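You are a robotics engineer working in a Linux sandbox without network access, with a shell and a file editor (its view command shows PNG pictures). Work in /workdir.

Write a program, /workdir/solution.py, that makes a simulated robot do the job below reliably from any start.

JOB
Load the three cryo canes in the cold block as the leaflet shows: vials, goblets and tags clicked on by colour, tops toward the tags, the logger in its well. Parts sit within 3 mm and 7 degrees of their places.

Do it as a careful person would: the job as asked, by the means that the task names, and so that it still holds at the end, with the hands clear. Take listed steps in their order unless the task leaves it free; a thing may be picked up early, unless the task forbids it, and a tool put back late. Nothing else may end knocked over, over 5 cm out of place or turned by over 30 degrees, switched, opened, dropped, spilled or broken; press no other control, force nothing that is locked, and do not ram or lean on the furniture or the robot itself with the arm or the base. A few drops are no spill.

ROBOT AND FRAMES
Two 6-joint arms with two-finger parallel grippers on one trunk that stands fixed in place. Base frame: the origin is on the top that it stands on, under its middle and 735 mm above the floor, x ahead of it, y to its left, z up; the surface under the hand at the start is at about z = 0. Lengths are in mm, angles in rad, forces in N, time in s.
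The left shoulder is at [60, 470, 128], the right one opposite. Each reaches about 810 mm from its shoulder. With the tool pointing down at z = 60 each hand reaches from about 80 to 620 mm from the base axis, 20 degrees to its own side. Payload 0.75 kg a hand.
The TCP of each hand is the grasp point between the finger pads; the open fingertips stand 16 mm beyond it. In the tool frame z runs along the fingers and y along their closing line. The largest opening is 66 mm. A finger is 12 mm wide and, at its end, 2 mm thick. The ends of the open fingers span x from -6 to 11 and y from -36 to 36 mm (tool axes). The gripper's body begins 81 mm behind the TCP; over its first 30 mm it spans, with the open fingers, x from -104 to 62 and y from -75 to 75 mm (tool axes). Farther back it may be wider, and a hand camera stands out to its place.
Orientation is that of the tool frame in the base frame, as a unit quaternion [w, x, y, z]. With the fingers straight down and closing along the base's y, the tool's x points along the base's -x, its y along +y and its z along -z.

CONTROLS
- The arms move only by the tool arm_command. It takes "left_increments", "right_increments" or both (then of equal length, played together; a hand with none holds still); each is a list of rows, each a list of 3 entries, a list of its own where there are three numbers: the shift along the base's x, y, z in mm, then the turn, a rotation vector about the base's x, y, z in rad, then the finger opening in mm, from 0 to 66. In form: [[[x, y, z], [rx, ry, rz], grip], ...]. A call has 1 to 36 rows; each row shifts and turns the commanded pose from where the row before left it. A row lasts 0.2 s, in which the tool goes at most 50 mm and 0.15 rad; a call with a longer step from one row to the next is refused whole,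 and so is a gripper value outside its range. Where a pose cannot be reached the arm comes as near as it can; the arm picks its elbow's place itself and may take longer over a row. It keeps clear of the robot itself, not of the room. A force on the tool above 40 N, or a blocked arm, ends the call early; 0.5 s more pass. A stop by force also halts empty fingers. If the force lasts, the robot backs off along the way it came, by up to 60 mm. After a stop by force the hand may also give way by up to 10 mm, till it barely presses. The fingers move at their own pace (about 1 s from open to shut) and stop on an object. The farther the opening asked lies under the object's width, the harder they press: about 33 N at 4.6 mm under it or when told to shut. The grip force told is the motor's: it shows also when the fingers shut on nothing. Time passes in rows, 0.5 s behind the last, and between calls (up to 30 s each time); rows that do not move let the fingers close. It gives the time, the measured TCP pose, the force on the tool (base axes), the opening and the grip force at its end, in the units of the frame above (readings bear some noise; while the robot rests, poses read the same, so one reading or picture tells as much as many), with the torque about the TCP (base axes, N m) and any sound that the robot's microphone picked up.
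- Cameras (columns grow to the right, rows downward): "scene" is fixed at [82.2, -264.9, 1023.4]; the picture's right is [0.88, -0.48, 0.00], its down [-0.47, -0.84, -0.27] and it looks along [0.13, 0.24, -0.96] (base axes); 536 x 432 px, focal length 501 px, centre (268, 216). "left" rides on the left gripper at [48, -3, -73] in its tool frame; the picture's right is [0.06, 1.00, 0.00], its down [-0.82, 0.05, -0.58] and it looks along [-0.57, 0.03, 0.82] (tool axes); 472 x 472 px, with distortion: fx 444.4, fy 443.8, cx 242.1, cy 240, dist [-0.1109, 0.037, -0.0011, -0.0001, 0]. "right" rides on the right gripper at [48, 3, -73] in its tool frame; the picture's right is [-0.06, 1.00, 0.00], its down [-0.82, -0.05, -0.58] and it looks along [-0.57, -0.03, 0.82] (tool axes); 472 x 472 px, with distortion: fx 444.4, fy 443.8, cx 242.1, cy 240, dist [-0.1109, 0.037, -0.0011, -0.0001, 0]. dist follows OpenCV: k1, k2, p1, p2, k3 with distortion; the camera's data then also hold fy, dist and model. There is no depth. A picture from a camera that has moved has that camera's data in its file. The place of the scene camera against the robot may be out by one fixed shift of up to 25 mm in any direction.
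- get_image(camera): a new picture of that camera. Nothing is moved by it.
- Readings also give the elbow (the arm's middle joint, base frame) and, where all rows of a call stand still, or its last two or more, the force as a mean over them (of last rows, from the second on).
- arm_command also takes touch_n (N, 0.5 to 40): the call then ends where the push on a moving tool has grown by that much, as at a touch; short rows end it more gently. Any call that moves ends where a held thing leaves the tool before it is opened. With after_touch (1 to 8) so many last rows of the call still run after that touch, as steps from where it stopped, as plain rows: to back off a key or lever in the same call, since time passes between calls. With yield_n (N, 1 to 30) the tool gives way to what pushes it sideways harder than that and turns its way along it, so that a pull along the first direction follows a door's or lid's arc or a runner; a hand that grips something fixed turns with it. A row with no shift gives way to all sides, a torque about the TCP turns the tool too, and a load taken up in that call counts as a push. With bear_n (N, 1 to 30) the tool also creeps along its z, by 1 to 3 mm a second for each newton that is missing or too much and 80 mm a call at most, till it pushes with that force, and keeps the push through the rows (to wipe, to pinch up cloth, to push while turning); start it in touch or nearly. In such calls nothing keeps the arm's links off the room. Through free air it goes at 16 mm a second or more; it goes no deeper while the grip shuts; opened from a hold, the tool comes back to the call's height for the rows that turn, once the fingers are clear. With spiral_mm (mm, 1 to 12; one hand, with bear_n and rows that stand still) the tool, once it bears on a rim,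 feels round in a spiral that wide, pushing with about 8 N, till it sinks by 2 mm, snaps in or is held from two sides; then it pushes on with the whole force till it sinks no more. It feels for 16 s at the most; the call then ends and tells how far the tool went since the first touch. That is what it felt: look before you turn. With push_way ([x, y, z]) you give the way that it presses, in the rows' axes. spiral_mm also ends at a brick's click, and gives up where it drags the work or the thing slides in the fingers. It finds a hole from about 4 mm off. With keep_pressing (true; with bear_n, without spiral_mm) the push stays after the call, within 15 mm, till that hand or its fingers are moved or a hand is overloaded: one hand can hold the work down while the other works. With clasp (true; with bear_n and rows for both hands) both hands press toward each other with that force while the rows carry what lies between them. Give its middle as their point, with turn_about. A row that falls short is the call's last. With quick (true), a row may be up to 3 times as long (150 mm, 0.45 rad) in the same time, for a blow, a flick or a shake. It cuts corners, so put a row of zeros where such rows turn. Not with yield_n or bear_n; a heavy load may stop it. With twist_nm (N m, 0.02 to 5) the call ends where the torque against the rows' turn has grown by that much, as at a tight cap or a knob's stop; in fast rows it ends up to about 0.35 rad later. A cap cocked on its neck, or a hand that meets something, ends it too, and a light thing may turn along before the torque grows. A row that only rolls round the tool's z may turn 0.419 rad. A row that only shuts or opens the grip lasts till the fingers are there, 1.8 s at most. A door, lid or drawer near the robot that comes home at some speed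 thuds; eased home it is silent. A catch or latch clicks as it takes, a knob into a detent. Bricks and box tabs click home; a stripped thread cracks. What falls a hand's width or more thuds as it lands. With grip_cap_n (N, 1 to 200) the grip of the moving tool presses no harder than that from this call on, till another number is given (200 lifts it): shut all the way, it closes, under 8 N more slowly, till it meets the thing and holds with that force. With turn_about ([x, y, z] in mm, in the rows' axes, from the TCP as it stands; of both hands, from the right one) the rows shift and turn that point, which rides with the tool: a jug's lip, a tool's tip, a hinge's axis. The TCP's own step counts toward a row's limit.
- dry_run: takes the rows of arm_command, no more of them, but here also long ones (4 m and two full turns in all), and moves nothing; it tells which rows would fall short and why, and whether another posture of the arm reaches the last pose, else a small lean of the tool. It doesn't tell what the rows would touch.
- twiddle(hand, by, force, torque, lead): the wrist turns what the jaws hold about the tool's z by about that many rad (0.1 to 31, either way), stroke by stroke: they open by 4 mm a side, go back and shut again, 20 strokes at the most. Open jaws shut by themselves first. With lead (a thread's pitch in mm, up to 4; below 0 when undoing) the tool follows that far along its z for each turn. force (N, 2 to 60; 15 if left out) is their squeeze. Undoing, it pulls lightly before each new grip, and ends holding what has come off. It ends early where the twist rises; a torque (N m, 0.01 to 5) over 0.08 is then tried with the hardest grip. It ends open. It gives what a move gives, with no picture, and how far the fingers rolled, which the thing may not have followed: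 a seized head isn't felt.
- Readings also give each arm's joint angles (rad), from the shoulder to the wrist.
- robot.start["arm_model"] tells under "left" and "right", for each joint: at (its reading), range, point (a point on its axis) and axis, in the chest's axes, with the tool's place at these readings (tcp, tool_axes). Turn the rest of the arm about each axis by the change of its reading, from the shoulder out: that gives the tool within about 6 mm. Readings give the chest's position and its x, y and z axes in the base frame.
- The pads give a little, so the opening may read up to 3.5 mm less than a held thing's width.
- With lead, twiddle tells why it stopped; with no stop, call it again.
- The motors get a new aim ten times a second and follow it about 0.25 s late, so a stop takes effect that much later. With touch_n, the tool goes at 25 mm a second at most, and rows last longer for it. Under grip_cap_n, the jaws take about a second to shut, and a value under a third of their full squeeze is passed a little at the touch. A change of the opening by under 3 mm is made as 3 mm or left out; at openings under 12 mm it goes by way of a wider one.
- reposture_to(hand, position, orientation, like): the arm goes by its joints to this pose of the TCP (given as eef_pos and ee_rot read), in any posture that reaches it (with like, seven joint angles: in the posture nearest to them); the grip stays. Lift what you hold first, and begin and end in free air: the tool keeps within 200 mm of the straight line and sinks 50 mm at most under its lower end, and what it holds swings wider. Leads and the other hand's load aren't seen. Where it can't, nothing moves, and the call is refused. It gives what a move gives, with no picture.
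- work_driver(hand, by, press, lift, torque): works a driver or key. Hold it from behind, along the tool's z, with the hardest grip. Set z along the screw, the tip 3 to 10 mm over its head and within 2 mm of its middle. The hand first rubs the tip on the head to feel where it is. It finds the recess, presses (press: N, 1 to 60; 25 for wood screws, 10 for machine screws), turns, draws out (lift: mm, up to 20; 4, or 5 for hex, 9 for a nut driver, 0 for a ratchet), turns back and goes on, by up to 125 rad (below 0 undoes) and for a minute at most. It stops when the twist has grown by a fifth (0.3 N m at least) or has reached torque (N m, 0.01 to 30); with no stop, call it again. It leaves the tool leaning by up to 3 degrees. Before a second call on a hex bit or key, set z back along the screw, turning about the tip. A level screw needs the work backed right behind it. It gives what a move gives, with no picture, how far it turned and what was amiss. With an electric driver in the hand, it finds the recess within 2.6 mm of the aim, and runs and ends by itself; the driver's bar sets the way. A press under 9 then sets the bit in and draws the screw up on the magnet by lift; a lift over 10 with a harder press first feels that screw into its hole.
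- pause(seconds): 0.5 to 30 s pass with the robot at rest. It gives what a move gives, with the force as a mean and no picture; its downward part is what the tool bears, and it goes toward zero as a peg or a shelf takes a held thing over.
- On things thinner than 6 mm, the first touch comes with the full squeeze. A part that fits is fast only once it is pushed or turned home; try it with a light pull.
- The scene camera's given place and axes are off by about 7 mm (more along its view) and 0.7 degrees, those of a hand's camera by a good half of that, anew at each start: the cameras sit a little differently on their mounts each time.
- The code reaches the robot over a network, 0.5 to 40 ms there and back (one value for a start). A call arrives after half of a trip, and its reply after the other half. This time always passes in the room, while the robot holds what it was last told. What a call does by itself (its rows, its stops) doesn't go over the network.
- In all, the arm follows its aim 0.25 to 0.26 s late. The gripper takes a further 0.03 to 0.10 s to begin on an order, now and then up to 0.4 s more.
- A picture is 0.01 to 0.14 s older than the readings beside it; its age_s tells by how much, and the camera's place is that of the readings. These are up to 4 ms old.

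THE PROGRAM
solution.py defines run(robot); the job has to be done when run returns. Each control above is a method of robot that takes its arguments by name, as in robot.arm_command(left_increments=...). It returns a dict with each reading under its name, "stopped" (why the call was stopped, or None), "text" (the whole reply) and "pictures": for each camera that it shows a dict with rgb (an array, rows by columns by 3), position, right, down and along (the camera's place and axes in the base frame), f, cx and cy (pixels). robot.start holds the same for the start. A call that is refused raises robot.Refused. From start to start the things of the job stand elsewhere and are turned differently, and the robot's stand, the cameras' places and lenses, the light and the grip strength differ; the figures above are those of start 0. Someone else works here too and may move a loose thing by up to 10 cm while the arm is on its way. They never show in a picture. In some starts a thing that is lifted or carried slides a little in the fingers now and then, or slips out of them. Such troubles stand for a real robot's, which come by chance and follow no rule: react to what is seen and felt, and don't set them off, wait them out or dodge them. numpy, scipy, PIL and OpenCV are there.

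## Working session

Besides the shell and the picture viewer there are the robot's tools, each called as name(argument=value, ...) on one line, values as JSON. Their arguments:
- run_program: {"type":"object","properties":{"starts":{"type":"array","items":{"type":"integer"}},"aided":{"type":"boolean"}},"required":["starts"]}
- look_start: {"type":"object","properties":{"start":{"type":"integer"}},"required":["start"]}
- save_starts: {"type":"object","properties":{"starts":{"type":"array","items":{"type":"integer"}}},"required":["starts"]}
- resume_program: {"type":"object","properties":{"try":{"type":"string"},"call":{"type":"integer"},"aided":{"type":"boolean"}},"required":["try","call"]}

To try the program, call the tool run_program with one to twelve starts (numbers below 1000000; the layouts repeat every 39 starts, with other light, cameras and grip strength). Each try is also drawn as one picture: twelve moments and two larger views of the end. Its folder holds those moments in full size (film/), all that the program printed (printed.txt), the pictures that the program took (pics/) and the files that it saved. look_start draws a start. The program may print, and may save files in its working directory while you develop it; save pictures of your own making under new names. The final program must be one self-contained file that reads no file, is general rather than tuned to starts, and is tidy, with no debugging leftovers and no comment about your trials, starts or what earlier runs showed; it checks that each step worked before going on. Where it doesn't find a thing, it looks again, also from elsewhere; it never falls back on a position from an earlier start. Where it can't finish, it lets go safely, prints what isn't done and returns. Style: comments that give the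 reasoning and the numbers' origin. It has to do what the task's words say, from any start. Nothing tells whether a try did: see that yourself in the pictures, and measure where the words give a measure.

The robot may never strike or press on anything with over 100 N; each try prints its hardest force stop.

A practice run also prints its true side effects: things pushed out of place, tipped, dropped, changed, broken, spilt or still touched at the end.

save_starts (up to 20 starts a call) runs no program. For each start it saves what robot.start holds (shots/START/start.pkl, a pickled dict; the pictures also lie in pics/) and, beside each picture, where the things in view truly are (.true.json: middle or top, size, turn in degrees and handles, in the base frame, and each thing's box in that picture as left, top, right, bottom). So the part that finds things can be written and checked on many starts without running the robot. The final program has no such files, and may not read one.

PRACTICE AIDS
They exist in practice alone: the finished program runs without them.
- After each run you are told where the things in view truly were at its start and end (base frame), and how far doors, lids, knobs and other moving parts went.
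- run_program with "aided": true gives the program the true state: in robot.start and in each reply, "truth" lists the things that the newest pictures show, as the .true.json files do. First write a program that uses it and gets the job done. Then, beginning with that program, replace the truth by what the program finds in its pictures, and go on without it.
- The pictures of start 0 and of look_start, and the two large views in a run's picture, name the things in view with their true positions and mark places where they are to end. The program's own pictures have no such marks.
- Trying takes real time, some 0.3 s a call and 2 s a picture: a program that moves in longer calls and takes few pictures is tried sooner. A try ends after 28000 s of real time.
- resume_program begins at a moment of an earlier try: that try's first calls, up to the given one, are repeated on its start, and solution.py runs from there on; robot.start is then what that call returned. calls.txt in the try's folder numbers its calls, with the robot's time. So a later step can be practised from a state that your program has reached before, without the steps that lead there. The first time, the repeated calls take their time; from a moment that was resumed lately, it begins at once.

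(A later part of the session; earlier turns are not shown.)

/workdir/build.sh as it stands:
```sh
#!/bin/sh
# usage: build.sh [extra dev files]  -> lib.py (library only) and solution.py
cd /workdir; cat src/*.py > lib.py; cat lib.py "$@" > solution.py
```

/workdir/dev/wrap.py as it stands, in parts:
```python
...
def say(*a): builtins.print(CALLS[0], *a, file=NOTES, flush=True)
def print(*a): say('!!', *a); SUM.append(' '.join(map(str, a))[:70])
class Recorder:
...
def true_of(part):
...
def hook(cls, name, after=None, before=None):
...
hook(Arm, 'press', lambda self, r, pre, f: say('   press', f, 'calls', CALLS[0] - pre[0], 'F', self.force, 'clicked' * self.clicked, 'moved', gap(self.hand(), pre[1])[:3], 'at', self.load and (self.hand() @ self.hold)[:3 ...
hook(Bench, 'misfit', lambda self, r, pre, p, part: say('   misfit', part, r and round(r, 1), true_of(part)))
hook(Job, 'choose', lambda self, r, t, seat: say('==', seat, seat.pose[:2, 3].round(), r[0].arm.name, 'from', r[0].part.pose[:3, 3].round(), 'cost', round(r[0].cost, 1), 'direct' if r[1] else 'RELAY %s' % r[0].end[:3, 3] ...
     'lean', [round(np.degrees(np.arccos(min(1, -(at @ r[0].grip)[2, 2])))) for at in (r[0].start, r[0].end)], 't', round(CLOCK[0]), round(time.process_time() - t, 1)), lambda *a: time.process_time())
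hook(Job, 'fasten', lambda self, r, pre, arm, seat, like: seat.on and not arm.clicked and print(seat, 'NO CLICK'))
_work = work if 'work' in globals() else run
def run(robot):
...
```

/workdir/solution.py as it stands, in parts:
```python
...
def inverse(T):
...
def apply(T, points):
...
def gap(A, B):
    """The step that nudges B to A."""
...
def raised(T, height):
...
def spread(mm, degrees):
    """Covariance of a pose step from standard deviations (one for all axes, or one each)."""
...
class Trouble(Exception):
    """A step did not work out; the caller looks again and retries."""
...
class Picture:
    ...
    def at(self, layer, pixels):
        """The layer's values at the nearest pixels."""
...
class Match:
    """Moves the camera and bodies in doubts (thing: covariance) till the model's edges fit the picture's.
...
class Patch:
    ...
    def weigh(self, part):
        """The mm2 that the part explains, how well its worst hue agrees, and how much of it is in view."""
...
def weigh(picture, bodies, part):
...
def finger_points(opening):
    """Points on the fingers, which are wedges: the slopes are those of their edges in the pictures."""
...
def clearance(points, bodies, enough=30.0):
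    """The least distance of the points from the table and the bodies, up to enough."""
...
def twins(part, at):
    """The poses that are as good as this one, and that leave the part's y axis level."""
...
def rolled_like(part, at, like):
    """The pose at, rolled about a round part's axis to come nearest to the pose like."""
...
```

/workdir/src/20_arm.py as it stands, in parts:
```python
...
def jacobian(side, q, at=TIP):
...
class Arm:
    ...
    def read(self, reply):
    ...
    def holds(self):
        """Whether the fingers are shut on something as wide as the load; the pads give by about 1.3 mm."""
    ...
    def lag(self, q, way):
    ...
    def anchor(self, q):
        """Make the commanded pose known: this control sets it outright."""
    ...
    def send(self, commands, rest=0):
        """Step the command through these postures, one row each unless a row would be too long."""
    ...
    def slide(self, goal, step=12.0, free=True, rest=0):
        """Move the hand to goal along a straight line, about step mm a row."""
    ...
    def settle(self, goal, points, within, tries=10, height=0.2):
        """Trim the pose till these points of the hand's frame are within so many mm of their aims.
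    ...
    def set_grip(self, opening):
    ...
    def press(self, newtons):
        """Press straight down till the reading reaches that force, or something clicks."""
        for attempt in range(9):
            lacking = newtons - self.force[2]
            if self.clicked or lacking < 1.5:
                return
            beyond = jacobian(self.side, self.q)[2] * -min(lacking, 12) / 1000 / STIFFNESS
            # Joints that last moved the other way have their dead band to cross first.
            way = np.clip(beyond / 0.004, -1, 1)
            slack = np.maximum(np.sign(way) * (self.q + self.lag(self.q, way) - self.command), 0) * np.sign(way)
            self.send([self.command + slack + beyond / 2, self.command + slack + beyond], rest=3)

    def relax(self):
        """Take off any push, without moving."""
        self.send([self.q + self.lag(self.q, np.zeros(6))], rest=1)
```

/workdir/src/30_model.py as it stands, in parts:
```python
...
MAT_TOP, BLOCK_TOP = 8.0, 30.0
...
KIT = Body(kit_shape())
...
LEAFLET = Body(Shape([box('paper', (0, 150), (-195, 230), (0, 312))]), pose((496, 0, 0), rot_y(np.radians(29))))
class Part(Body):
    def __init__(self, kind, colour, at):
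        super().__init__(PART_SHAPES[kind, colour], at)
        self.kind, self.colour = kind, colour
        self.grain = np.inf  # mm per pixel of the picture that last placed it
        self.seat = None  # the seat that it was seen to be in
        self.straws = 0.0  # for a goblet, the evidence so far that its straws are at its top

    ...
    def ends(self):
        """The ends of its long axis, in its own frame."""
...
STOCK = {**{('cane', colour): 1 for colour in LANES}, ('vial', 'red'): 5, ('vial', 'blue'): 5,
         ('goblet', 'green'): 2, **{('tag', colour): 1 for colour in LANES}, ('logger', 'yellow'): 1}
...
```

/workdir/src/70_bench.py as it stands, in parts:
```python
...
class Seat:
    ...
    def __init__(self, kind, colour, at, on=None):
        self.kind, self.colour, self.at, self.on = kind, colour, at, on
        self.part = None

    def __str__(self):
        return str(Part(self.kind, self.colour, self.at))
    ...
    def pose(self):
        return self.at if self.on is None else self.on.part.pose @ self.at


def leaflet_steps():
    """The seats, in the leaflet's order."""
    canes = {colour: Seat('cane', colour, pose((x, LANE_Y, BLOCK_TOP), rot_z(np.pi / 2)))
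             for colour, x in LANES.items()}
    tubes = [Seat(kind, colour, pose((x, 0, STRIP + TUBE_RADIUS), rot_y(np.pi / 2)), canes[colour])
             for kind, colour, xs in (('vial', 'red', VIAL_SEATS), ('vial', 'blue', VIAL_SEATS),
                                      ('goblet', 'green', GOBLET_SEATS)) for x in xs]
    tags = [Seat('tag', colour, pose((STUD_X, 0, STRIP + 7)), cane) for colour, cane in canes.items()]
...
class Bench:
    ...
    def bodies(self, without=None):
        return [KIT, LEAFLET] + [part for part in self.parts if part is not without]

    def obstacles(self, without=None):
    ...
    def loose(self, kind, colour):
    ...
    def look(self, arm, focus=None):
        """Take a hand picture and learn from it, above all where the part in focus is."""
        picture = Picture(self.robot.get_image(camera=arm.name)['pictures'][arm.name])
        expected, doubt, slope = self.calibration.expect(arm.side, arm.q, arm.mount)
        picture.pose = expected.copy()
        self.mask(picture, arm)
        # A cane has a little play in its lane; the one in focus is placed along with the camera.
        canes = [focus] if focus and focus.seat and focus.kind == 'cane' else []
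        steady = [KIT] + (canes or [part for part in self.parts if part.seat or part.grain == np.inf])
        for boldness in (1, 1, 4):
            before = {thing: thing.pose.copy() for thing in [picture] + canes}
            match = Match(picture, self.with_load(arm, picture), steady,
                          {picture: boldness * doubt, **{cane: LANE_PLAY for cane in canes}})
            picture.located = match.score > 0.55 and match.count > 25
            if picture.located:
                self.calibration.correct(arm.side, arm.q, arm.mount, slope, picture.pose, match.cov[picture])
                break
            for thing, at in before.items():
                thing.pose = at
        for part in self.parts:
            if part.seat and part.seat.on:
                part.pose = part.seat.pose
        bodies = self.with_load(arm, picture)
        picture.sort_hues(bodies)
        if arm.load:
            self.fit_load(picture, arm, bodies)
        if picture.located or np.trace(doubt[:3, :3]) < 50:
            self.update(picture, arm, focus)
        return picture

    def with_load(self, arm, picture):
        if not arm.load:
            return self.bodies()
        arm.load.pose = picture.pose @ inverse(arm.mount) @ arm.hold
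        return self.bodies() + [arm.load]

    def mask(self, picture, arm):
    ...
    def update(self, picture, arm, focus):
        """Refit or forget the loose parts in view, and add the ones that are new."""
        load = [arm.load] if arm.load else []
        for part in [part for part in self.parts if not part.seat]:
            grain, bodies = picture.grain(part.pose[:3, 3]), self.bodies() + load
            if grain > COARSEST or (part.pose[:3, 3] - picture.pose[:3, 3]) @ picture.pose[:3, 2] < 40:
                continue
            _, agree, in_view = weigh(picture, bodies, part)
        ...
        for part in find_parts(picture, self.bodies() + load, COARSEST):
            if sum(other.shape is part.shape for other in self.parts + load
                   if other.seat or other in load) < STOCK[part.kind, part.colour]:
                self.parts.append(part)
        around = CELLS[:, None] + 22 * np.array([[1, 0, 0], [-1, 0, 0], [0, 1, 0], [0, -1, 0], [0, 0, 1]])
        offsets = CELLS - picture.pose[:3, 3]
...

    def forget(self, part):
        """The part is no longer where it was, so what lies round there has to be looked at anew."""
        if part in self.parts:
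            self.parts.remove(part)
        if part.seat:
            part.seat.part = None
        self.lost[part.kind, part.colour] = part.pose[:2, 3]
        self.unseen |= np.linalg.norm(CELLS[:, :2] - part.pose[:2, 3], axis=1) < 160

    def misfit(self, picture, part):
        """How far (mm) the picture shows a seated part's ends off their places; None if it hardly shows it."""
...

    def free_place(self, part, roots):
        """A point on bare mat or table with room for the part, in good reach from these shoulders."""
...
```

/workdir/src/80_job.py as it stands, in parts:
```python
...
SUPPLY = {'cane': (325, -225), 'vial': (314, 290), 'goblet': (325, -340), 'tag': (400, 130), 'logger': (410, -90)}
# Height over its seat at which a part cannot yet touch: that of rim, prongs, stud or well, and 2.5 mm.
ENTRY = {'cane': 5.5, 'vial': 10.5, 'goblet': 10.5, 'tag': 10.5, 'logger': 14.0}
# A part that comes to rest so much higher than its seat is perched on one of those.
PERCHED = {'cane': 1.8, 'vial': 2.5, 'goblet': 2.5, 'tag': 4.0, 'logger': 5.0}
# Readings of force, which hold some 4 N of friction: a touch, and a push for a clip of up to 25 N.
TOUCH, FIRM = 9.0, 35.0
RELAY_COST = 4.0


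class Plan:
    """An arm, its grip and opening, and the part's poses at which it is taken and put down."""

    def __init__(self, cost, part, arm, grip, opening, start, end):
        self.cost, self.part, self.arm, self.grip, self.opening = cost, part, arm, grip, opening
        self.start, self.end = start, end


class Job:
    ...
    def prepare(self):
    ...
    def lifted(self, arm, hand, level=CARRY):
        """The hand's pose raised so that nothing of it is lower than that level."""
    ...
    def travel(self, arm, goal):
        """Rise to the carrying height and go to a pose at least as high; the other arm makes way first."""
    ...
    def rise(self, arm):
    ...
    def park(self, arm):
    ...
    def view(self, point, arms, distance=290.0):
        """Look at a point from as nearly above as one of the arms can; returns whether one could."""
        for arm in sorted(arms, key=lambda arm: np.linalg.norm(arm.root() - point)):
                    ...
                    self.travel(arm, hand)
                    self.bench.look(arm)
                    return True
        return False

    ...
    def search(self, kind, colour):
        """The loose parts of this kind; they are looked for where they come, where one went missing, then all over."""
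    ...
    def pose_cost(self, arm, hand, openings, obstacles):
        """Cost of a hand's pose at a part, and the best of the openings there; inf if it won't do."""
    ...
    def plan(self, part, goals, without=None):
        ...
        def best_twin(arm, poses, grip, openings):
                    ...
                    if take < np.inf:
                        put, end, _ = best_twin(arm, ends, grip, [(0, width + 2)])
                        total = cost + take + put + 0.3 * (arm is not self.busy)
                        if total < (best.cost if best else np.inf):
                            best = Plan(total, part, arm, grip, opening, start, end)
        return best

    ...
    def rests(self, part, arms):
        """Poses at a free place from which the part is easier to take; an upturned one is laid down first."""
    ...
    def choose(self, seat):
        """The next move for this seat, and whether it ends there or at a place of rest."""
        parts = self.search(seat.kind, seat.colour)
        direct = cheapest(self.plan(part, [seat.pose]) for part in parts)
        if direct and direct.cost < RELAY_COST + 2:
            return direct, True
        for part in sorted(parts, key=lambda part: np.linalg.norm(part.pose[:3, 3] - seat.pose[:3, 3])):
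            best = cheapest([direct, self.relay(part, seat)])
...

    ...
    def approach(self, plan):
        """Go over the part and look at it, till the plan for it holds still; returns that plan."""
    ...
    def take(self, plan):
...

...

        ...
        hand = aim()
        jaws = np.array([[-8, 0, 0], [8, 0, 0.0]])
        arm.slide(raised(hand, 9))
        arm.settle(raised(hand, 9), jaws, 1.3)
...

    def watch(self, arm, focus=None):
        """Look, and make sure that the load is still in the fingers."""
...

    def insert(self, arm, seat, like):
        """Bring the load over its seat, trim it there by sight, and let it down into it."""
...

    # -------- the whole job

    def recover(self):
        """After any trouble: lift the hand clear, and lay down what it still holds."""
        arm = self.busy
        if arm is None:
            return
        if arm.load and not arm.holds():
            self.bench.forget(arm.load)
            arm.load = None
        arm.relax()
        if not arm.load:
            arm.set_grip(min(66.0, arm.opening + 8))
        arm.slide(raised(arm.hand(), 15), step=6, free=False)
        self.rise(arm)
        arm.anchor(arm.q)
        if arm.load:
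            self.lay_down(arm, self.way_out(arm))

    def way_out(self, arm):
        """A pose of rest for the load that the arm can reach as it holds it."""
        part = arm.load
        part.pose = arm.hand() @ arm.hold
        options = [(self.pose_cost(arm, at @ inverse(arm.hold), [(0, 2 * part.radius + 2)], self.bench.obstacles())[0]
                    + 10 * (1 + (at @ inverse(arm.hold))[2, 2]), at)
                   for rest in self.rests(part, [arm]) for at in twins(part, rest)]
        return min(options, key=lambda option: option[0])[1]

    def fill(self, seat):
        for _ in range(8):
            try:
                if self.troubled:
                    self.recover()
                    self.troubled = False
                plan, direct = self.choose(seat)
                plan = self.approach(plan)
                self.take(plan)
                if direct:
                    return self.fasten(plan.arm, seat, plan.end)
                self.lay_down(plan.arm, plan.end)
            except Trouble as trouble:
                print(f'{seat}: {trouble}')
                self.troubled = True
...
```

```bash
cd /workdir && python - <<'E'
s=open('src/20_arm.py').read()
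s=s.replace("""            lacking = newtons - self.force[2]
""","""            # The robot stops at a reading of 40 N in all, and friction shows in it sideways too.
            lacking = min(newtons - self.force[2], 36.5 - np.linalg.norm(self.force))
""").replace("for attempt in range(9):\n            # The robot","for _ in range(9):\n            # The robot")
a=s.index("    def relax(self):")
s=s[:a]+'''    def relax(self):
        """Take off any push without lifting: command the joints as if the hand had just sunk to here."""
        way = np.clip(np.linalg.lstsq(jacobian(self.side, self.q), [0, 0, -1.0, 0, 0, 0], rcond=None)[0] * 2e3, -1, 1)
        self.send([self.q + self.lag(self.q, way)], rest=1)
'''
open('src/20_arm.py','w').write(s)

s=open('src/30_model.py').read()
s=s.replace("""        self.straws = 0.0""","""        self.host = None  # the cane that it is clicked on
        self.straws = 0.0""")
open('src/30_model.py','w').write(s)

s=open('src/70_bench.py').read()
s=s.replace("""        self.part = None

    def __str__""","""        self.part, self.clicked, self.tries = None, False, 0

    def __str__""")
s=s.replace("""        return self.at if self.on is None else self.on.part.pose @ self.at
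""","""        return self.at if self.on is None else self.on.part.pose @ self.at

    def takes(self, at):
        \"\"\"Whether a part in this pose is in the seat. The limits lie between a seat's play and its rim.\"\"\"
        off = inverse(self.pose) @ at
        if self.kind == 'cane':
            aside = np.abs(apply(off, [[-145, 0, 0], [145, 0, 0]])[:, 1]).max()
            return aside < 1.7 and abs(off[0, 3]) < 2.2 and abs(off[1, 2]) < 0.08
        return np.linalg.norm(off[:3, 3]) < 2.8 and off[2, 2] > np.cos(np.radians(7))
""")
s=s.replace("""        return [KIT, LEAFLET] + [part for part in self.parts if part is not without]
""","""        free = [part for part in self.parts if part is not without and not part.host]
        return [KIT, LEAFLET] + free + self.riders(free)

    def riders(self, hosts):
        \"\"\"The parts that are clicked on these canes, moved to where the canes are now.\"\"\"
        riders = [part for part in self.parts if part.host in hosts]
        for part in riders:
            part.pose = part.host.pose @ part.seat.at
        return riders
""")
s=s.replace("""        for part in self.parts:
            if part.seat and part.seat.on:
                part.pose = part.seat.pose
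""","")
s=s.replace("[part for part in self.parts if part.seat or part.grain == np.inf])","[part for part in self.bodies()[2:] if part.seat or part.grain == np.inf])")
s=s.replace("        return self.bodies() + [arm.load]\n","        return self.bodies() + [arm.load] + self.riders([arm.load])\n")
s=s.replace("""        load = [arm.load] if arm.load else []
""","""        load = [arm.load] + self.riders([arm.load]) if arm.load else []
""")
s=s.replace("""            if sum(other.shape is part.shape for other in self.parts + load
                   if other.seat or other in load) < STOCK[part.kind, part.colour]:
                self.parts.append(part)
""","""            if sum(other.shape is part.shape for other in {*self.parts, *load}
                   if other.seat or other in load) < STOCK[part.kind, part.colour]:
                self.parts.append(part)
                for rider in self.parts:
                    if rider.host and rider.host.shape is part.shape:
                        rider.host = part
""")
s=s.replace("""        if part.seat:
            part.seat.part = None
        self.lost""","""        if part.seat:
            part.seat.part, part.seat.clicked = None, False
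        self.lost""")
a=s.index("    def misfit("); b=s.index("    def free_place(")
s=s[:a]+'''    def sighting(self, picture, part):
        """Whether the picture shows the place of a seated part, and the part's pose if it is there."""
        bodies, believed = self.bodies(), part.pose
        if part not in bodies or weigh(picture, bodies, part)[2] < (0.1 if part.kind == 'cane' else 0.4):
            return False, None
        turns = {'cane': (0.3, 6, 0.5), 'goblet': (1, 1, 1)}.get(part.kind, (3, 3, 3))
        for share in (1.0, 0.4):
            match = Match(picture, bodies, [part], {part: share ** 2 * spread((1.2, 1.2, 0.8), turns)})
        agree, found, part.pose = weigh(picture, bodies, part)[1], part.pose, believed
        return True, (found if match.score > 0.4 and agree > 0.55 else None)

    def check(self, picture, part):
        """Whether the picture shows a part in its seat (None: it can't tell); if not, the part counts as loose."""
        shown, found = self.sighting(picture, part)
        if not shown or not picture.located:
            return None
        # What has clicked cannot be half in its seat.
        if found is not None and (part.seat.clicked or part.seat.takes(found)):
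            return True
        self.forget(part)
        if found is not None:
            part.pose, part.seat, part.host = found, None, None
            self.parts.append(part)
        return False

'''+s[b:]
open('src/70_bench.py','w').write(s)

s=open('src/80_job.py').read()
s=s.replace("""# Height over its seat at which a part cannot yet touch: that of rim, prongs, stud or well, and 2.5 mm.
ENTRY = {'cane': 5.5, 'vial': 10.5, 'goblet': 10.5, 'tag': 10.5, 'logger': 14.0}""","""# Height over its seat at which a part cannot yet touch: that of rim, prongs, stud or well, and 4 mm.
ENTRY = {'cane': 7.0, 'vial': 12.0, 'goblet': 12.0, 'tag': 12.0, 'logger': 15.5}""")
s=s.replace("TOUCH, FIRM = 9.0, 35.0","TOUCH, FIRM = 8.0, 34.0")
s=s.replace("RELAY_COST = 4.0\n","RELAY_COST = 4.0\nTRIES = 10  # moves that a seat may take\nJAWS = np.array([[-8.0, 0, 0], [8.0, 0, 0]])\n")
s=s.replace("        jaws = np.array([[-8, 0, 0], [8, 0, 0.0]])\n","").replace(", jaws, ",", JAWS, ")
s=s.replace('''    """An arm, its grip and opening, and the part's poses at which it is taken and put down."""

    def __init__(self, cost, part, arm, grip, opening, start, end):
        self.cost, self.part, self.arm, self.grip, self.opening = cost, part, arm, grip, opening
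        self.start, self.end = start, end
''','''    """An arm and its grip on a part; the part's pose and the opening where it is taken, and where it is let go."""

    def __init__(self, cost, part, arm, grip, start, opening, end, release):
        self.cost, self.part, self.arm, self.grip = cost, part, arm, grip
        self.start, self.opening, self.end, self.release = start, opening, end, release
''')
s=s.replace("put, end, _ = best_twin(arm, ends, grip, [(0, width + 2)])","put, end, release = best_twin(arm, ends, grip, wide + [(3, width + 3)])")
s=s.replace("Plan(total, part, arm, grip, opening, start, end)","Plan(total, part, arm, grip, start, opening, end, release)")
s=s.replace("""        parts = self.search(seat.kind, seat.colour)
""","""        parts = self.search(seat.kind, seat.colour)
        # One that has fallen on the block may be in the way of others.
        if seat.tries < TRIES / 2:
            parts = [part for part in parts if part.pose[2, 3] > BLOCK_TOP] or parts
""")
a=s.index("    def insert(self"); b=s.index("    # -------- the whole job")
s=s[:a]+'''    def insert(self, plan, seat):
        """Bring the load over its seat, trim it there by sight, let it down and press it home."""
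        arm, part, cane = plan.arm, plan.part, seat.on and seat.on.part
        marks = part.ends()[:1] if abs(plan.end[2, part.long_axis]) > 0.7 else part.ends()

        def aim(height=0.0):
            return raised(rolled_like(part, seat.pose, plan.end) @ inverse(arm.hold), height)

        self.travel(arm, self.lifted(arm, aim()))
        self.watch(arm, cane)
        arm.clicked = False
        for attempt in range(6):
            if clearance(apply(aim(2), finger_points(2 * part.radius)), self.bench.obstacles(), 3) < 0:
                raise Trouble('it has slid in the fingers')
            arm.slide(aim(ENTRY[part.kind] + 1), step=8)
            for _ in range(2):
                self.watch(arm, cane)
                arm.settle(aim(ENTRY[part.kind]), apply(arm.hold, marks), 0.8)
            arm.slide(aim(), step=3, free=False, rest=2)
            arm.press(TOUCH)
            perched = arm.hand()[2, 3] - aim()[2, 3] > PERCHED[part.kind]
            # A part that has slid down in the fingers only seems perched, so it gets its push as well.
            if cane and (not perched or attempt >= 2):
                arm.press_home(FIRM)
            if arm.clicked or not perched:
                return
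            self.watch(arm, cane)
            arm.relax()
        raise Trouble('it did not go into its place')

    def let_go(self, arm, opening):
        part = arm.load
        part.pose, part.grain = arm.hand() @ arm.hold, 1.0
        arm.load = None
        self.bench.parts.append(part)
        arm.set_grip(opening)
        arm.slide(raised(arm.hand(), 15), step=6, free=False)
        self.rise(arm)
        arm.set_grip(66)
        return part

    def lay_down(self, arm, rest, opening):
        self.travel(arm, self.lifted(arm, rest @ inverse(arm.hold)))
        self.watch(arm)
        arm.slide(raised(rest @ inverse(arm.hold), 8))
        arm.slide(rest @ inverse(arm.hold), step=3, free=False, rest=2)
        arm.press(TOUCH - 1)
        self.bench.look(arm, self.let_go(arm, opening))

    def tamp(self, plan, seat):
        """Press a part that lies in its seat with the fingertips, set a little apart to straddle a tube."""
        arm, hand = plan.arm, plan.end @ plan.grip
        hand[:3, 3] = seat.pose[:3, 3] + [0, 0, 7 if seat.kind == 'tag' else 5.5]
        arm.set_grip(6)
        arm.slide(raised(hand, 6))
        arm.settle(raised(hand, 6), JAWS, 0.9)
        arm.clicked = False
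        arm.slide(hand, step=3, free=False, rest=2)
        arm.press(TOUCH)
        arm.press_home(FIRM)
        seat.clicked = arm.clicked
        self.rise(arm)
        arm.set_grip(66)

    def confirm(self, plan, seat, part):
        """With the hand over the seat: see that the part is in it, and press it again if it has not clicked."""
        arm, cane = plan.arm, seat.on and seat.on.part
        part.pose, part.seat, part.host, seat.part = seat.pose, seat, cane, part
        for attempt in range(3):
            picture = self.bench.look(arm, cane or part)
            sits = self.bench.check(picture, part)
            if sits is None and not seat.clicked:
                self.bench.forget(part)
            if not seat.part:
                raise Trouble('it is not in its place')
            if not cane or seat.clicked or attempt == 2:
                break
            self.tamp(plan, seat)
        if cane:
            self.bench.check(picture, cane)

'''+s[b:]
a=s.index("    def recover(self)")
s=s[:a]+'''    def recover(self):
        """After any trouble: lift the hand clear, and lay down what it still holds."""
        arm = self.busy
        if arm is None:
            return
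        if arm.load and not arm.holds():
            arm.load.pose = arm.hand() @ arm.hold
            self.bench.forget(arm.load)
            arm.load = None
        arm.relax()
        if not arm.load:
            arm.set_grip(min(66.0, arm.opening + 8))
        arm.slide(raised(arm.hand(), 15), step=6, free=False)
        self.rise(arm)
        arm.anchor(arm.q)
        if arm.load:
            self.lay_down(arm, self.way_out(arm), arm.opening + 12)

    def way_out(self, arm):
        """A pose of rest for the load that the arm can reach as it holds it."""
        part = arm.load
        part.pose = arm.hand() @ arm.hold
        options = [(self.pose_cost(arm, at @ inverse(arm.hold), [(0, arm.opening + 12)], self.bench.obstacles())[0]
                    + 10 * (1 + (at @ inverse(arm.hold))[2, 2]), at)
                   for rest in self.rests(part, [arm]) for at in twins(part, rest)]
        return min(options, key=lambda option: option[0])[1]

    def fell_in(self, seat):
        """Whether the part that went missing near its seat lies in it."""
        part = Part(seat.kind, seat.colour, seat.pose)
        place = self.bench.lost.get((seat.kind, seat.colour))
        plan = place is not None and np.linalg.norm(place - seat.pose[:2, 3]) < 15 and self.plan(part, [seat.pose])
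        if not plan:
            return False
        del self.bench.lost[seat.kind, seat.colour]
        plan.arm.grip = 66.0
        self.travel(plan.arm, self.lifted(plan.arm, plan.end @ plan.grip))
        self.bench.parts = [other for other in self.bench.parts
                            if other.seat or np.linalg.norm(other.pose[:2, 3] - seat.pose[:2, 3]) > 15] + [part]
        try:
            self.confirm(plan, seat, part)
        except Trouble:
            self.troubled = True
        return seat.part is not None

    def advance(self, seat):
        """One move toward filling the seat."""
        if self.troubled:
            self.recover()
            self.troubled = False
        if seat.tries % 2 == 0 and self.fell_in(seat):
            return
        plan, direct = self.choose(seat)
        plan = self.approach(plan)
        self.take(plan)
        if not direct:
            return self.lay_down(plan.arm, plan.end, plan.release)
        self.insert(plan, seat)
        seat.clicked = plan.arm.clicked and seat.on is not None
        self.confirm(plan, seat, self.let_go(plan.arm, plan.release))

    def fill_seats(self):
        """Always work on the first seat in the leaflet's order that is still empty."""
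        while True:
            seat = next((seat for seat in self.seats if not seat.part and seat.tries < TRIES
                         and (seat.on is None or seat.on.part)), None)
            if seat is None:
                return
            seat.tries += 1
            try:
                self.advance(seat)
            except (Trouble, self.robot.Refused) as trouble:
                print(f'{seat}: {trouble}')
                self.troubled = True

    def inspect(self):
        """Look over the loaded block; whatever is not in its seat counts as loose again."""
        unchecked = [seat.part for seat in self.seats if seat.part]
        for y in (110, -70, 20):
            picture = self.view(np.array([250.0, y, BLOCK_TOP]), self.arms, 230.0)
            if picture:
                unchecked = [part for part in unchecked if self.bench.check(picture, part) is None]

    def work(self):
        self.prepare()
        for _ in range(3):
            self.fill_seats()
            filled = [seat.part for seat in self.seats]
            if self.troubled:
                self.recover()
                self.troubled = False
            self.inspect()
            if filled == [seat.part for seat in self.seats]:
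                break
        self.park(self.busy)
        for seat in self.seats:
            if not seat.part or (seat.on and not seat.clicked):
                print(f'Not done: the {seat} at y = {seat.at[:2, 3]}')


def cheapest(plans):
    return min((plan for plan in plans if plan), key=lambda plan: plan.cost, default=None)


def run(robot):
    Job(robot).work()
'''
s=s.replace('''"""Look at a point from as nearly above as one of the arms can; returns whether one could."""''','''"""Look at a point from as nearly above as one of the arms can; returns the picture, if one could."""''')
s=s.replace("""                    self.bench.look(arm)
                    return True
        return False""","""                    return self.bench.look(arm)
        return None""")
open('src/80_job.py','w').write(s)
s=open('src/20_arm.py').read()
s=s.replace('''    def relax(self):''','''    def press_home(self, newtons):
        """From a touch: press with that force or till a click, and ease off again to the touch."""
        touch = self.command
        try:
            self.press(newtons)
        except Trouble:
            return  # a stop by force has eased off already
        self.send([(self.command + touch) / 2, touch], rest=1)

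    def relax(self):''')
open('src/20_arm.py','w').write(s)
s=open('dev/wrap.py').read()
s=s.replace("hook(Bench, 'misfit', lambda self, r, pre, p, part: say('   misfit', part, r and round(r, 1), true_of(part)))","hook(Bench, 'sighting', lambda self, r, pre, p, part: r[0] and say('   sighting', part, r[1] is not None and gap(r[1], part.seat.pose) * [1, 1, 1, 57, 57, 57]))\nhook(Job, 'tamp', lambda self, r, pre, plan, seat: print(seat, 'tamped', seat.clicked))")
s=s.replace("hook(Job, 'fasten', lambda self, r, pre, arm, seat, like: seat.on and not arm.clicked and print(seat, 'NO CLICK'))\n","")
s=s.replace("SUM.append(' '.join(map(str, a))[:70])","SUM.append(str(CALLS[0]) + ' ' + ' '.join(map(str, a)).replace('the held thing left the tool', 'DROP').replace('stopped: stopped in row', '')[:62])")
open('dev/wrap.py','w').write(s)
E
./build.sh dev/wrap.py; python -c "import ast;ast.parse(open('solution.py').read())"
```

```text
(no output)
```

run_program(starts=[0,3,12,16,23,5], aided=true)

```text
start 0: the program ran to its end; ended at 2443 s after 1341 calls; force stops 1, the hardest at 40 N; side effects: none; picture: runs/013_start0/film.png
truly, at the start (base frame, mm): red cane middle [325.0, -325.0, 22.0], turned 180.0 degrees; blue cane middle [325.0, -365.0, 22.0], turned 180.0 degrees; green cane middle [325.0, -285.0, 22.0], turned 180.0 degrees; temperature logger middle [419.0, -230.0, 31.0], turned -72.0 degrees; red vial middle [180.0, 167.0, 14.0], turned -125.0 degrees; red vial middle [272.0, 215.0, 14.0], turned 90.0 degrees; red vial middle [314.0, 135.0, 14.0], turned -90.0 degrees; red vial middle [382.0, 223.0, 14.0], turned 108.0 degrees; red vial middle [425.0, 197.0, 14.0], turned 102.0 degrees; blue vial middle [175.0, 255.0,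 14.0], turned -23.0 degrees; blue vial middle [273.0, 120.0, 14.0], turned 90.0 degrees; blue vial middle [314.0, 215.0, 14.0], turned -90.0 degrees; blue vial middle [379.0, 141.0, 14.0], turned 86.0 degrees; blue vial middle [456.0, 141.0, 14.0], turned -21.0 degrees; straw goblet middle [397.0, -415.0, 14.0], turned 180.0 degrees; red tag middle [365.0, 15.0, 15.0], turned -90.0 degrees
truly, at the end (base frame, mm): red cane middle [204.0, -81.0, 36.0], turned -90.0 degrees; blue cane middle [240.0, -79.0, 36.0], turned -90.0 degrees; green cane middle [276.0, -81.0, 36.0], turned -90.0 degrees; temperature logger middle [308.0, -205.0, 53.0], turned -68.0 degrees; red vial middle [204.0, -36.0, 38.0], turned -90.0 degrees; red vial middle [204.0, -142.0, 38.0], turned -90.0 degrees; red vial middle [204.0, 17.0, 38.0], turned -90.0 degrees; red vial middle [460.0, 340.0, 6.0], turned -180.0 degrees; red vial middle [204.0, -195.0, 38.0], turned -90.0 degrees; blue vial middle [240.0, 19.0, 38.0], turned -90.0 degrees; blue vial middle [273.0, 120.0, 14.0], turned 90.0 degrees; blue vial middle [240.0, -34.0, 38.0], turned -90.0 degrees; blue vial middle [380.0, 341.0, 6.0], turned 135.0 degrees; blue vial middle [240.0, -87.0, 38.0], turned -89.0 degrees; straw goblet middle [276.0, -149.0, 38.0], turned -90.0 degrees; straw goblet middle [276.0, -21.0, 38.0], turned -90.0 degrees
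real 2550 cpu 605 calls 1341 ['79 green cane: the right arm was  4 (right hand): DROP; the comma', '184 red vial: it could not be made out', '196 red vial: it could not be made out', '208 red vial: it could not be made out', '220 red vial: it could not be made out', '232 red vial: it could not be made out', '244 red vial: it could not be made out', '256 red vial: it could not be made out']

start 3: the program ran to its end; ended at 1064 s after 772 calls; force stops 0; side effects: none; picture: runs/013_start3/film.png
truly, at the start (base frame, mm): red cane middle [325.0, -225.0, 22.0], turned 180.0 degrees; blue cane middle [325.0, -265.0, 22.0], turned 180.0 degrees; green cane middle [325.0, -185.0, 22.0], turned 180.0 degrees; temperature logger middle [383.0, 1.0, 31.0], turned -148.0 degrees; red vial middle [162.0, 256.0, 12.0], turned 178.0 degrees; red vial middle [257.0, 377.0, 14.0], turned -161.0 degrees; red vial middle [314.0, 235.0, 14.0], turned -90.0 degrees; red vial middle [356.0, 315.0, 14.0], turned -90.0 degrees; red vial middle [388.0, 376.0, 14.0], turned -119.0 degrees; blue vial middle [194.0, 318.0, 14.0], turned 78.0 degrees; blue vial middle [272.0, 235.0, 14.0], turned -90.0 degrees; blue vial middle [301.0, 316.0, 14.0], turned -36.0 degrees; blue vial middle [356.0, 235.0, 14.0], turned 90.0 degrees; blue vial middle [398.0, 235.0, 14.0], turned -90.0 degrees; straw goblet middle [257.0, -315.0, 14.0], turned 180.0 degrees; straw goblet middle [397.0, -315.0, 14.0], turned 180.0 degrees
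truly, at the end (base frame, mm): red cane middle [205.0, 21.0, 36.0], turned -90.0 degrees; blue cane middle [240.0, 21.0, 36.0], turned -90.0 degrees; green cane middle [277.0, 19.0, 36.0], turned -90.0 degrees; temperature logger middle [308.0, -106.0, 53.0], turned -151.0 degrees; red vial middle [205.0, -93.0, 38.0], turned -90.0 degrees; red vial middle [205.0, -40.0, 38.0], turned -90.0 degrees; red vial middle [205.0, 119.0, 38.0], turned -90.0 degrees; red vial middle [205.0, 66.0, 38.0], turned -90.0 degrees; red vial middle [205.0, 13.0, 38.0], turned -90.0 degrees; blue vial middle [240.0, -40.0, 38.0], turned -90.0 degrees; blue vial middle [240.0, 119.0, 38.0], turned -90.0 degrees; blue vial middle [240.0, -93.0, 38.0], turned -90.0 degrees; blue vial middle [240.0, 13.0, 38.0], turned -90.0 degrees; blue vial middle [240.0, 66.0, 38.0], turned -90.0 degrees; straw goblet middle [277.0, -49.0, 38.0], turned -90.0 degrees; straw goblet middle [277.0, 79.0, 38.0], turned -90.0 degrees
real 1240 cpu 108 calls 772 ['69 green cane: the right arm was  2 (right hand): DROP; the comma', '389 blue vial: it has slid in the fingers', '392 blue vial: no free way for the left arm', '395 blue vial: no free way for the left arm', '477 green goblet tamped True', '560 green tag: it is no longer where it was', '639 green tag: it has slid in the fingers', '772 Not done: the logger at y = [ 308. -105.]']

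start 12: the program ran to its end; ended at 3177 s after 1417 calls; force stops 0; side effects: none; picture: runs/013_start12/film.png
truly, at the start (base frame, mm): red cane middle [325.0, -425.0, 22.0], turned 180.0 degrees; blue cane middle [325.0, -465.0, 22.0], turned 180.0 degrees; green cane middle [325.0, -385.0, 22.0], turned 180.0 degrees; temperature logger middle [475.0, -312.0, 31.0], turned -101.0 degrees; red vial middle [194.0, 53.0, 14.0], turned -89.0 degrees; red vial middle [272.0, 115.0, 14.0], turned 90.0 degrees; red vial middle [314.0, 35.0, 14.0], turned -90.0 degrees; red vial middle [356.0, 115.0, 14.0], turned -90.0 degrees; red vial middle [404.0, 210.0, 12.0], turned 86.0 degrees; blue vial middle [231.0, 173.0, 14.0], turned 20.0 degrees; blue vial middle [272.0, 17.0, 14.0], turned -83.0 degrees; blue vial middle [319.0, 198.0, 14.0], turned -50.0 degrees; blue vial middle [356.0, 35.0, 14.0], turned 90.0 degrees; blue vial middle [447.0, 29.0, 14.0], turned 90.0 degrees; straw goblet middle [245.0, -616.0, 6.0], turned 37.0 degrees; straw goblet middle [424.0, -543.0, 14.0], turned -156.0 degrees
truly, at the end (base frame, mm): red cane middle [205.0, -180.0, 36.0], turned -90.0 degrees; blue cane middle [241.0, -181.0, 36.0], turned -90.0 degrees; green cane middle [276.0, -181.0, 36.0], turned -90.0 degrees; temperature logger middle [307.0, -306.0, 53.0], turned -161.0 degrees; red vial middle [204.0, -82.0, 38.0], turned -90.0 degrees; red vial middle [205.0, -188.0, 38.0], turned -90.0 degrees; red vial middle [205.0, -135.0, 38.0], turned -90.0 degrees; red vial middle [205.0, -241.0, 38.0], turned -90.0 degrees; red vial middle [205.0, -294.0, 38.0], turned -90.0 degrees; blue vial middle [230.0, 173.0, 14.0], turned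 20.0 degrees; blue vial middle [272.0, 18.0, 14.0], turned -84.0 degrees; blue vial middle [319.0, 198.0, 14.0], turned -50.0 degrees; blue vial middle [355.0, 35.0, 14.0], turned 90.0 degrees; blue vial middle [447.0, 29.0, 14.0], turned 90.0 degrees; straw goblet middle [276.0, -249.0, 38.0], turned -90.0 degrees; straw goblet middle [276.0, -121.0, 38.0], turned -90.0 degrees
real 3240 cpu 882 calls 1417 ['275 blue vial: the fingers did not close on it', '293 blue vial: the fingers did not close on it', '311 blue vial: the fingers did not close on it', '332 blue vial: the fingers did not close on it', '351 blue vial: the fingers did not close on it', '371 blue vial: the fingers did not close on it', '388 blue vial: the fingers did not close on it', '406 blue vial: the fingers did not close on it']

start 16: the program ran to its end; ended at 915 s after 728 calls; force stops 2, the hardest at 40 N; side effects: cb vial red0 is still touched; picture: runs/013_start16/film.png
truly, at the start (base frame, mm): red cane middle [325.0, -175.0, 22.0], turned 180.0 degrees; blue cane middle [325.0, -215.0, 22.0], turned 180.0 degrees; green cane middle [325.0, -135.0, 22.0], turned 180.0 degrees; temperature logger middle [428.0, 25.0, 31.0], turned -145.0 degrees; red vial middle [224.0, 314.0, 14.0], turned 179.0 degrees; red vial middle [291.0, 505.0, 6.0], turned -19.0 degrees; red vial middle [314.0, 285.0, 14.0], turned -90.0 degrees; red vial middle [409.0, 440.0, 14.0], turned -40.0 degrees; red vial middle [464.0, 344.0, 14.0], turned -32.0 degrees; blue vial middle [196.0, 407.0, 14.0], turned -167.0 degrees; blue vial middle [272.0, 285.0, 14.0], turned -90.0 degrees; blue vial middle [340.0, 463.0, 6.0], turned 178.0 degrees; blue vial middle [356.0,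 285.0, 14.0], turned 90.0 degrees; blue vial middle [438.0, 274.0, 14.0], turned 33.0 degrees; straw goblet middle [255.0, -243.0, 14.0], turned 2.0 degrees; straw goblet middle [413.0, -308.0, 14.0], turned -78.0 degrees
truly, at the end (base frame, mm): red cane middle [204.0, 107.0, 37.0], turned 90.0 degrees; blue cane middle [241.0, 69.0, 36.0], turned -90.0 degrees; green cane middle [277.0, 69.0, 36.0], turned -90.0 degrees; temperature logger middle [428.0, 25.0, 31.0], turned -145.0 degrees; red vial middle [168.0, -19.0, 147.0], turned -106.0 degrees; red vial middle [204.0, 61.0, 39.0], turned -90.0 degrees; red vial middle [204.0, 115.0, 40.0], turned -90.0 degrees; red vial middle [205.0, 10.0, 39.0], turned -90.0 degrees; blue vial middle [196.0, 407.0, 14.0], turned -167.0 degrees; blue vial middle [272.0, 285.0, 14.0], turned -90.0 degrees; blue vial middle [340.0, 463.0, 6.0], turned 178.0 degrees; blue vial middle [356.0, 285.0, 14.0], turned 90.0 degrees; blue vial middle [438.0, 274.0, 14.0], turned 33.0 degrees; straw goblet middle [255.0, -243.0, 14.0], turned 2.0 degrees; straw goblet middle [413.0, -308.0, 14.0], turned -78.0 degrees; red tag middle [394.0, 95.0, 15.0], turned -114.0 degrees
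~~~~~~~~^^^^^^^^^^^^^^^^^^^^^^^^^^^^^^^^^^^^^^^^^^^^
  File "solution.py", line 337, in slide
    raise Trouble(f'out of the {self.name} arm\'s reach')
<run_path>.Trouble: out of the left arm's reach

real 1219 cpu 91 calls 728 ['22 red cane: the right arm was  4 (right hand): DROP; the command', '145 red vial tamped False', '162 red vial tamped False', '246 red vial tamped False', '260 red vial tamped False', '264 red cane: it lies otherwise than it seemed', '322 red vial tamped False', '336 red vial tamped False']

start 23: the program ran to its end; ended at 442 s after 368 calls; force stops 0; side effects: cb vial red4 is still touched; picture: runs/013_start23/film.png
truly, at the start (base frame, mm): red cane middle [325.0, -275.0, 22.0], turned 180.0 degrees; blue cane middle [325.0, -315.0, 22.0], turned 180.0 degrees; green cane middle [325.0, -235.0, 22.0], turned 180.0 degrees; temperature logger middle [356.0, -177.0, 31.0], turned -142.0 degrees; red vial middle [218.0, 177.0, 14.0], turned -135.0 degrees; red vial middle [258.0, 326.0, 14.0], turned -60.0 degrees; red vial middle [314.0, 185.0, 14.0], turned -90.0 degrees; red vial middle [336.0, 327.0, 14.0], turned -47.0 degrees; red vial middle [487.0, 264.0, 13.0], turned -17.0 degrees; blue vial middle [230.0, 265.0, 14.0], turned -90.0 degrees; blue vial middle [272.0, 185.0, 14.0], turned -90.0 degrees; blue vial middle [314.0, 265.0, 14.0], turned -90.0 degrees; blue vial middle [373.0, 233.0, 14.0], turned 68.0 degrees; blue vial middle [467.0, 196.0, 14.0], turned -59.0 degrees; straw goblet middle [257.0, -365.0, 14.0], turned -180.0 degrees; straw goblet middle [471.0, -400.0, 14.0], turned -138.0 degrees
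truly, at the end (base frame, mm): red cane middle [205.0, -29.0, 36.0], turned -90.0 degrees; blue cane middle [241.0, -31.0, 36.0], turned -90.0 degrees; green cane middle [277.0, -30.0, 36.0], turned -90.0 degrees; temperature logger middle [356.0, -177.0, 31.0], turned -142.0 degrees; red vial middle [205.0, -90.0, 38.0], turned -90.0 degrees; red vial middle [205.0, 16.0, 38.0], turned -90.0 degrees; red vial middle [205.0, -37.0, 38.0], turned -90.0 degrees; red vial middle [205.0, 69.0, 38.0], turned -90.0 degrees; red vial middle [203.0, -134.0, 202.0], turned -92.0 degrees; blue vial middle [314.0, 265.0, 14.0], turned -90.0 degrees; blue vial middle [373.0, 233.0, 14.0], turned 68.0 degrees; blue vial middle [467.0, 196.0, 14.0], turned -59.0 degrees; straw goblet middle [257.0, -365.0, 14.0], turned 180.0 degrees; straw goblet middle [471.0, -400.0, 14.0], turned -138.0 degrees; red tag middle [424.0, 44.0, 15.0], turned 21.0 degrees; blue tag middle [425.0, 124.0, 15.0], turned 49.0 degrees
~~~~~~~~^^^^^^^^^^^^^^^^^^^^^^^^^^^^^^^^^^^^^^^^^^^^
  File "solution.py", line 337, in slide
    raise Trouble(f'out of the {self.name} arm\'s reach')
<run_path>.Trouble: out of the left arm's reach

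real 497 cpu 50 calls 368 ['232 red vial: it has slid in the fingers', '235 red vial: no free way for the left arm', '238 red vial: no free way for the left arm', '241 red vial: no free way for the left arm', '244 red vial: no free way for the left arm', '247 red vial: no free way for the left arm', '250 red vial: no free way for the left arm', '253 red vial: no free way for the left arm']

start 5: the program ran to its end; ended at 904 s after 634 calls; force stops 0; side effects: none; picture: runs/013_start5/film.png
truly, at the start (base frame, mm): red cane middle [325.0, -225.0, 22.0], turned 180.0 degrees; blue cane middle [325.0, -265.0, 22.0], turned 180.0 degrees; green cane middle [325.0, -185.0, 22.0], turned 180.0 degrees; temperature logger middle [434.0, -30.0, 31.0], turned 57.0 degrees; red vial middle [177.0, 236.0, 14.0], turned 145.0 degrees; red vial middle [272.0, 315.0, 14.0], turned 90.0 degrees; red vial middle [314.0, 235.0, 14.0], turned -90.0 degrees; red vial middle [356.0, 315.0, 14.0], turned -90.0 degrees; red vial middle [449.0, 318.0, 14.0], turned 36.0 degrees; blue vial middle [211.0, 368.0, 14.0], turned 139.0 degrees; blue vial middle [272.0, 235.0, 14.0], turned -90.0 degrees; blue vial middle [314.0, 315.0, 14.0], turned -90.0 degrees; blue vial middle [356.0, 235.0, 14.0], turned 90.0 degrees; blue vial middle [449.0, 190.0, 14.0], turned 71.0 degrees; straw goblet middle [446.0, -355.0, 14.0], turned -161.0 degrees; red tag middle [368.0, 94.0, 15.0], turned -168.0 degrees
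truly, at the end (base frame, mm): red cane middle [205.0, 20.0, 36.0], turned -90.0 degrees; blue cane middle [241.0, 19.0, 36.0], turned -90.0 degrees; green cane middle [277.0, 19.0, 36.0], turned -90.0 degrees; temperature logger middle [308.0, -106.0, 53.0], turned 51.0 degrees; red vial middle [205.0, -94.0, 38.0], turned -90.0 degrees; red vial middle [205.0, -41.0, 38.0], turned -90.0 degrees; red vial middle [204.0, 118.0, 38.0], turned -90.0 degrees; red vial middle [205.0, 12.0, 38.0], turned -90.0 degrees; red vial middle [205.0, 65.0, 38.0], turned -90.0 degrees; blue vial middle [241.0, -95.0, 38.0], turned -90.0 degrees; blue vial middle [241.0, 117.0, 38.0], turned -90.0 degrees; blue vial middle [241.0, 64.0, 38.0], turned -90.0 degrees; blue vial middle [241.0, -42.0, 38.0], turned -90.0 degrees; blue vial middle [241.0, 11.0, 38.0], turned -90.0 degrees; straw goblet middle [277.0, -49.0, 38.0], turned -90.0 degrees; straw goblet middle [277.0, 79.0, 38.0], turned -90.0 degrees
real 1007 cpu 92 calls 634 ['634 Not done: the logger at y = [ 308. -105.]']
```

```bash
cd /workdir && cat > dev/n.sh <<'E'
#!/bin/bash
# notes between two call numbers, without plain looks unless a 4th arg is given
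awk -v a=$2 -v b=$3 '$1>=a && $1<=b' /workdir/runs/$1/notes.txt | { if [ -z "$4" ]; then grep -v "look [0-9]* . \[[^]]*\]  \[[^]]*\]$" | grep -v " settle [1-5] "; else cat; fi; } | sed 's/  */ /g; s/\[ /[/g; s/ \]/]/g; s/; the commanded pose.*//' | cut -c1-${W:-170}
E
chmod +x dev/n.sh; echo S5; dev/n.sh 013_start5 625 634; echo S0; dev/n.sh 013_start0 165 190 all; echo S12; dev/n.sh 013_start12 258 280 all; echo S23; dev/n.sh 013_start23 215 236;  echo S16; dev/n.sh 013_start16 20 50
```

```text
S5
627 sighting red cane [-0.5 0. 0.1 0. 1.8 0.1]
627 sighting blue cane [-1.2 -0.9 0.1 0. -4.2 0.1]
627 sighting green cane [0.7 -1. -0.1 -0. -1.2 0.1]
627 sighting red vial [0. 0.1 -0.1 -0.2 -0. -0.]
627 sighting red vial [0. 0.2 -0.1 0.4 0. -0.2]
627 sighting red vial [-0. 0.1 0. 0.2 0. 0.2]
627 sighting red vial [0. 0. -0. 0.5 0. 0.2]
627 sighting blue vial [0. 0. -0.1 -0.1 0. 0.1]
627 sighting blue vial [0. -0. -0.1 0.3 -0. 0.5]
627 sighting blue vial [0. -0. 0. 0.2 -0. 0.2]
627 sighting blue vial [-0. -0. -0. 0.6 -0. 0.1]
627 sighting green goblet [0.9 -0.1 0.2 -0.1 0. -0.8]
627 sighting red tag [-0. 0. -0. -0.1 -0.9 0.]
627 sighting blue tag [0.1 -0.1 -0. -0.2 -0.2 0.]
627 sighting green tag [0.1 0. -0. 0. -0.5 -0.]
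630 sighting red vial [0. 0.1 -0. -0.3 -0. -0.3]
630 sighting blue vial [-0.1 -0. -0.1 -0.5 0. 0.1]
630 sighting green goblet [1.4 -0.1 0.2 0.1 0. 0.4]
630 sighting logger [-2.5 -0.6 -0.2 -0. 9.1 0.]
633 look 137 l [216. 31. 144.] [-0.5 0.1 -0.4] +logger[303. -98. 64.] -logger[307. -104. 64.]
634 !! Not done: the logger at y = [308. -105.]
S0
165 settle 1 0.6 [-0.6 0. 1.2]
168 press 8.0 calls 2 F [-1.2 4.9 7.5] moved [-0.2 0.9 -3.5] at [204.6 65.2 36.6]
170 heard snap
170 press 34.0 calls 2 F [-1.5 9.1 22.9] clicked moved [-0.3 0.1 -0.1] at [204.4 65.4 36.4]
176 look 37 l [205. 67. 68.] [0.2 -0.2 0.1]
176 sighting red vial [-0. 0.2 -0.1 0.9 -0. 0.1]
176 sighting red cane [-0.6 -0.3 -0.3 -0. 0.1 0.]
176 == red vial [204. 12.] left from [272. 315. 14.] cost 1.3 direct [-2.8 0. -0.4] 26 lean [8, 8] t 246 4.2
178 look 38 l [274. 316. 65.] [1.1 0.3 0.1]
180 look 39 l [272. 315. 65.] [-0.1 -0.1 -0.1]
182 look 40 l [272. 315. 65.] [0. -0. -0.1]
184 look 41 l [272. 315. 65.] [0. 0. -0.1]
184 !! red vial: it could not be made out
188 == red vial [204. 12.] left from [272. 315. 14.] cost 1.3 direct [-2.8 0. -0.4] 26 lean [8, 8] t 270 3.9
190 look 42 l [269. 316. 65.] [-0. 0.1 0.1]
S12
258 look 59 r [205. -96. 43.] [0.3 0. 0.1] hold 0.87 [-0.8 -0. -4.5] [-89.3 -0.3 0.6] [-0.1 -0.2 0.2]
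260 press 8.0 calls 1 F [-1.1 -0.2 10.4] moved [0.1 0.1 -0.2] at [205.1 -94.8 37.5]
261 heard snap
261 press 34.0 calls 1 F [2. 1.8 17.7] clicked moved [0.1 0.2 -0.3] at [205.2 -94.6 37.2]
267 look 60 r [204. -94. 62.] [-0. 0.1 -0.3]
267 sighting red vial [-0. 0.2 -0.3 -0.6 -0. 0.2]
267 sighting red cane [0.4 -0.2 -0.6 0. -0.6 0.]
267 == blue vial [241. 117.] right from [272. 217. 14.] cost 0.4 direct [2.8 0. 0.] 26 lean [0, 0] t 494 6.5
269 look 61 r [272. 217. 63.] [-0. -0.2 0.2]
272 look 62 r [272. 219. 27.] [-0.1 0. -0.]
275 !! blue vial: the fingers did not close on it
S23
220 sighting red vial [-0. 1.9 -0.6 0.5 -0. -0.1]
220 sighting red cane [-0.3 -0.2 -0.4 0.1 0.1 -0.1]
220 == red vial [205. -95.] left from [489. 322. 11.] cost 4.7 direct [-2.6 0. 7.9] 26 lean [8, 23] t 292 1.4
225 look 48 l [482. 325. 27.] UNLOCATED [-0. 0. 0.]
232 look 49 l [204. -86. 66.] [0.3 0.1 -0.3] hold 0.84 [-10.1 0.1 -0.8] [66.7 -0. -23.3] [-0.2 0.8 1.5]
232 !! red vial: it has slid in the fingers
235 !! red vial: no free way for the left arm
S16
22 STOPPED stopped in row 4 (right hand): the held thing left the tool
22 !! red cane: the right arm was stopped: stopped in row 4 (right hand): the held thing left the tool
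28 look 6 r [282. -251. 201.] [-0.2 0.4 0.3] +red cane[363. -224. 16.]
28 == red cane [205. 20.] right from [363. -224. 16.] cost 1.1 direct [9.5 0. 6.2] 30 lean [8, 8] t 54 2.4
30 look 7 r [354. -223. 63.] [-0. 0.8 -1.] +red tag[192. -227. 15.]
40 look 9 r [207. 30. 69.] [1.6 -0.1 0.6] hold 0.75 [10. 0. 5.1] [-82.4 -0.2 7.6] [-0. 36.3 0.2]
42 look 10 r [205. 29. 44.] [0.3 -0.2 0.4] hold 0.78 [10. 0. 5.3] [-82.5 -0.2 7.5] [0.1 36.6 -0.2] -red vial[224. 268. 14.]
43 look 11 r [204. 29. 43.] [-0.6 -0.1 -0.4] hold 0.78 [10. 0.1 5.3] [-82.5 -0.2 7.5] [-0.2 36.7 0.1]
47 press 8.0 calls 2 F [3. 8.5 12.4] moved [-0.1 -0.2 -0.] at [204.5 19.6 31.]
```

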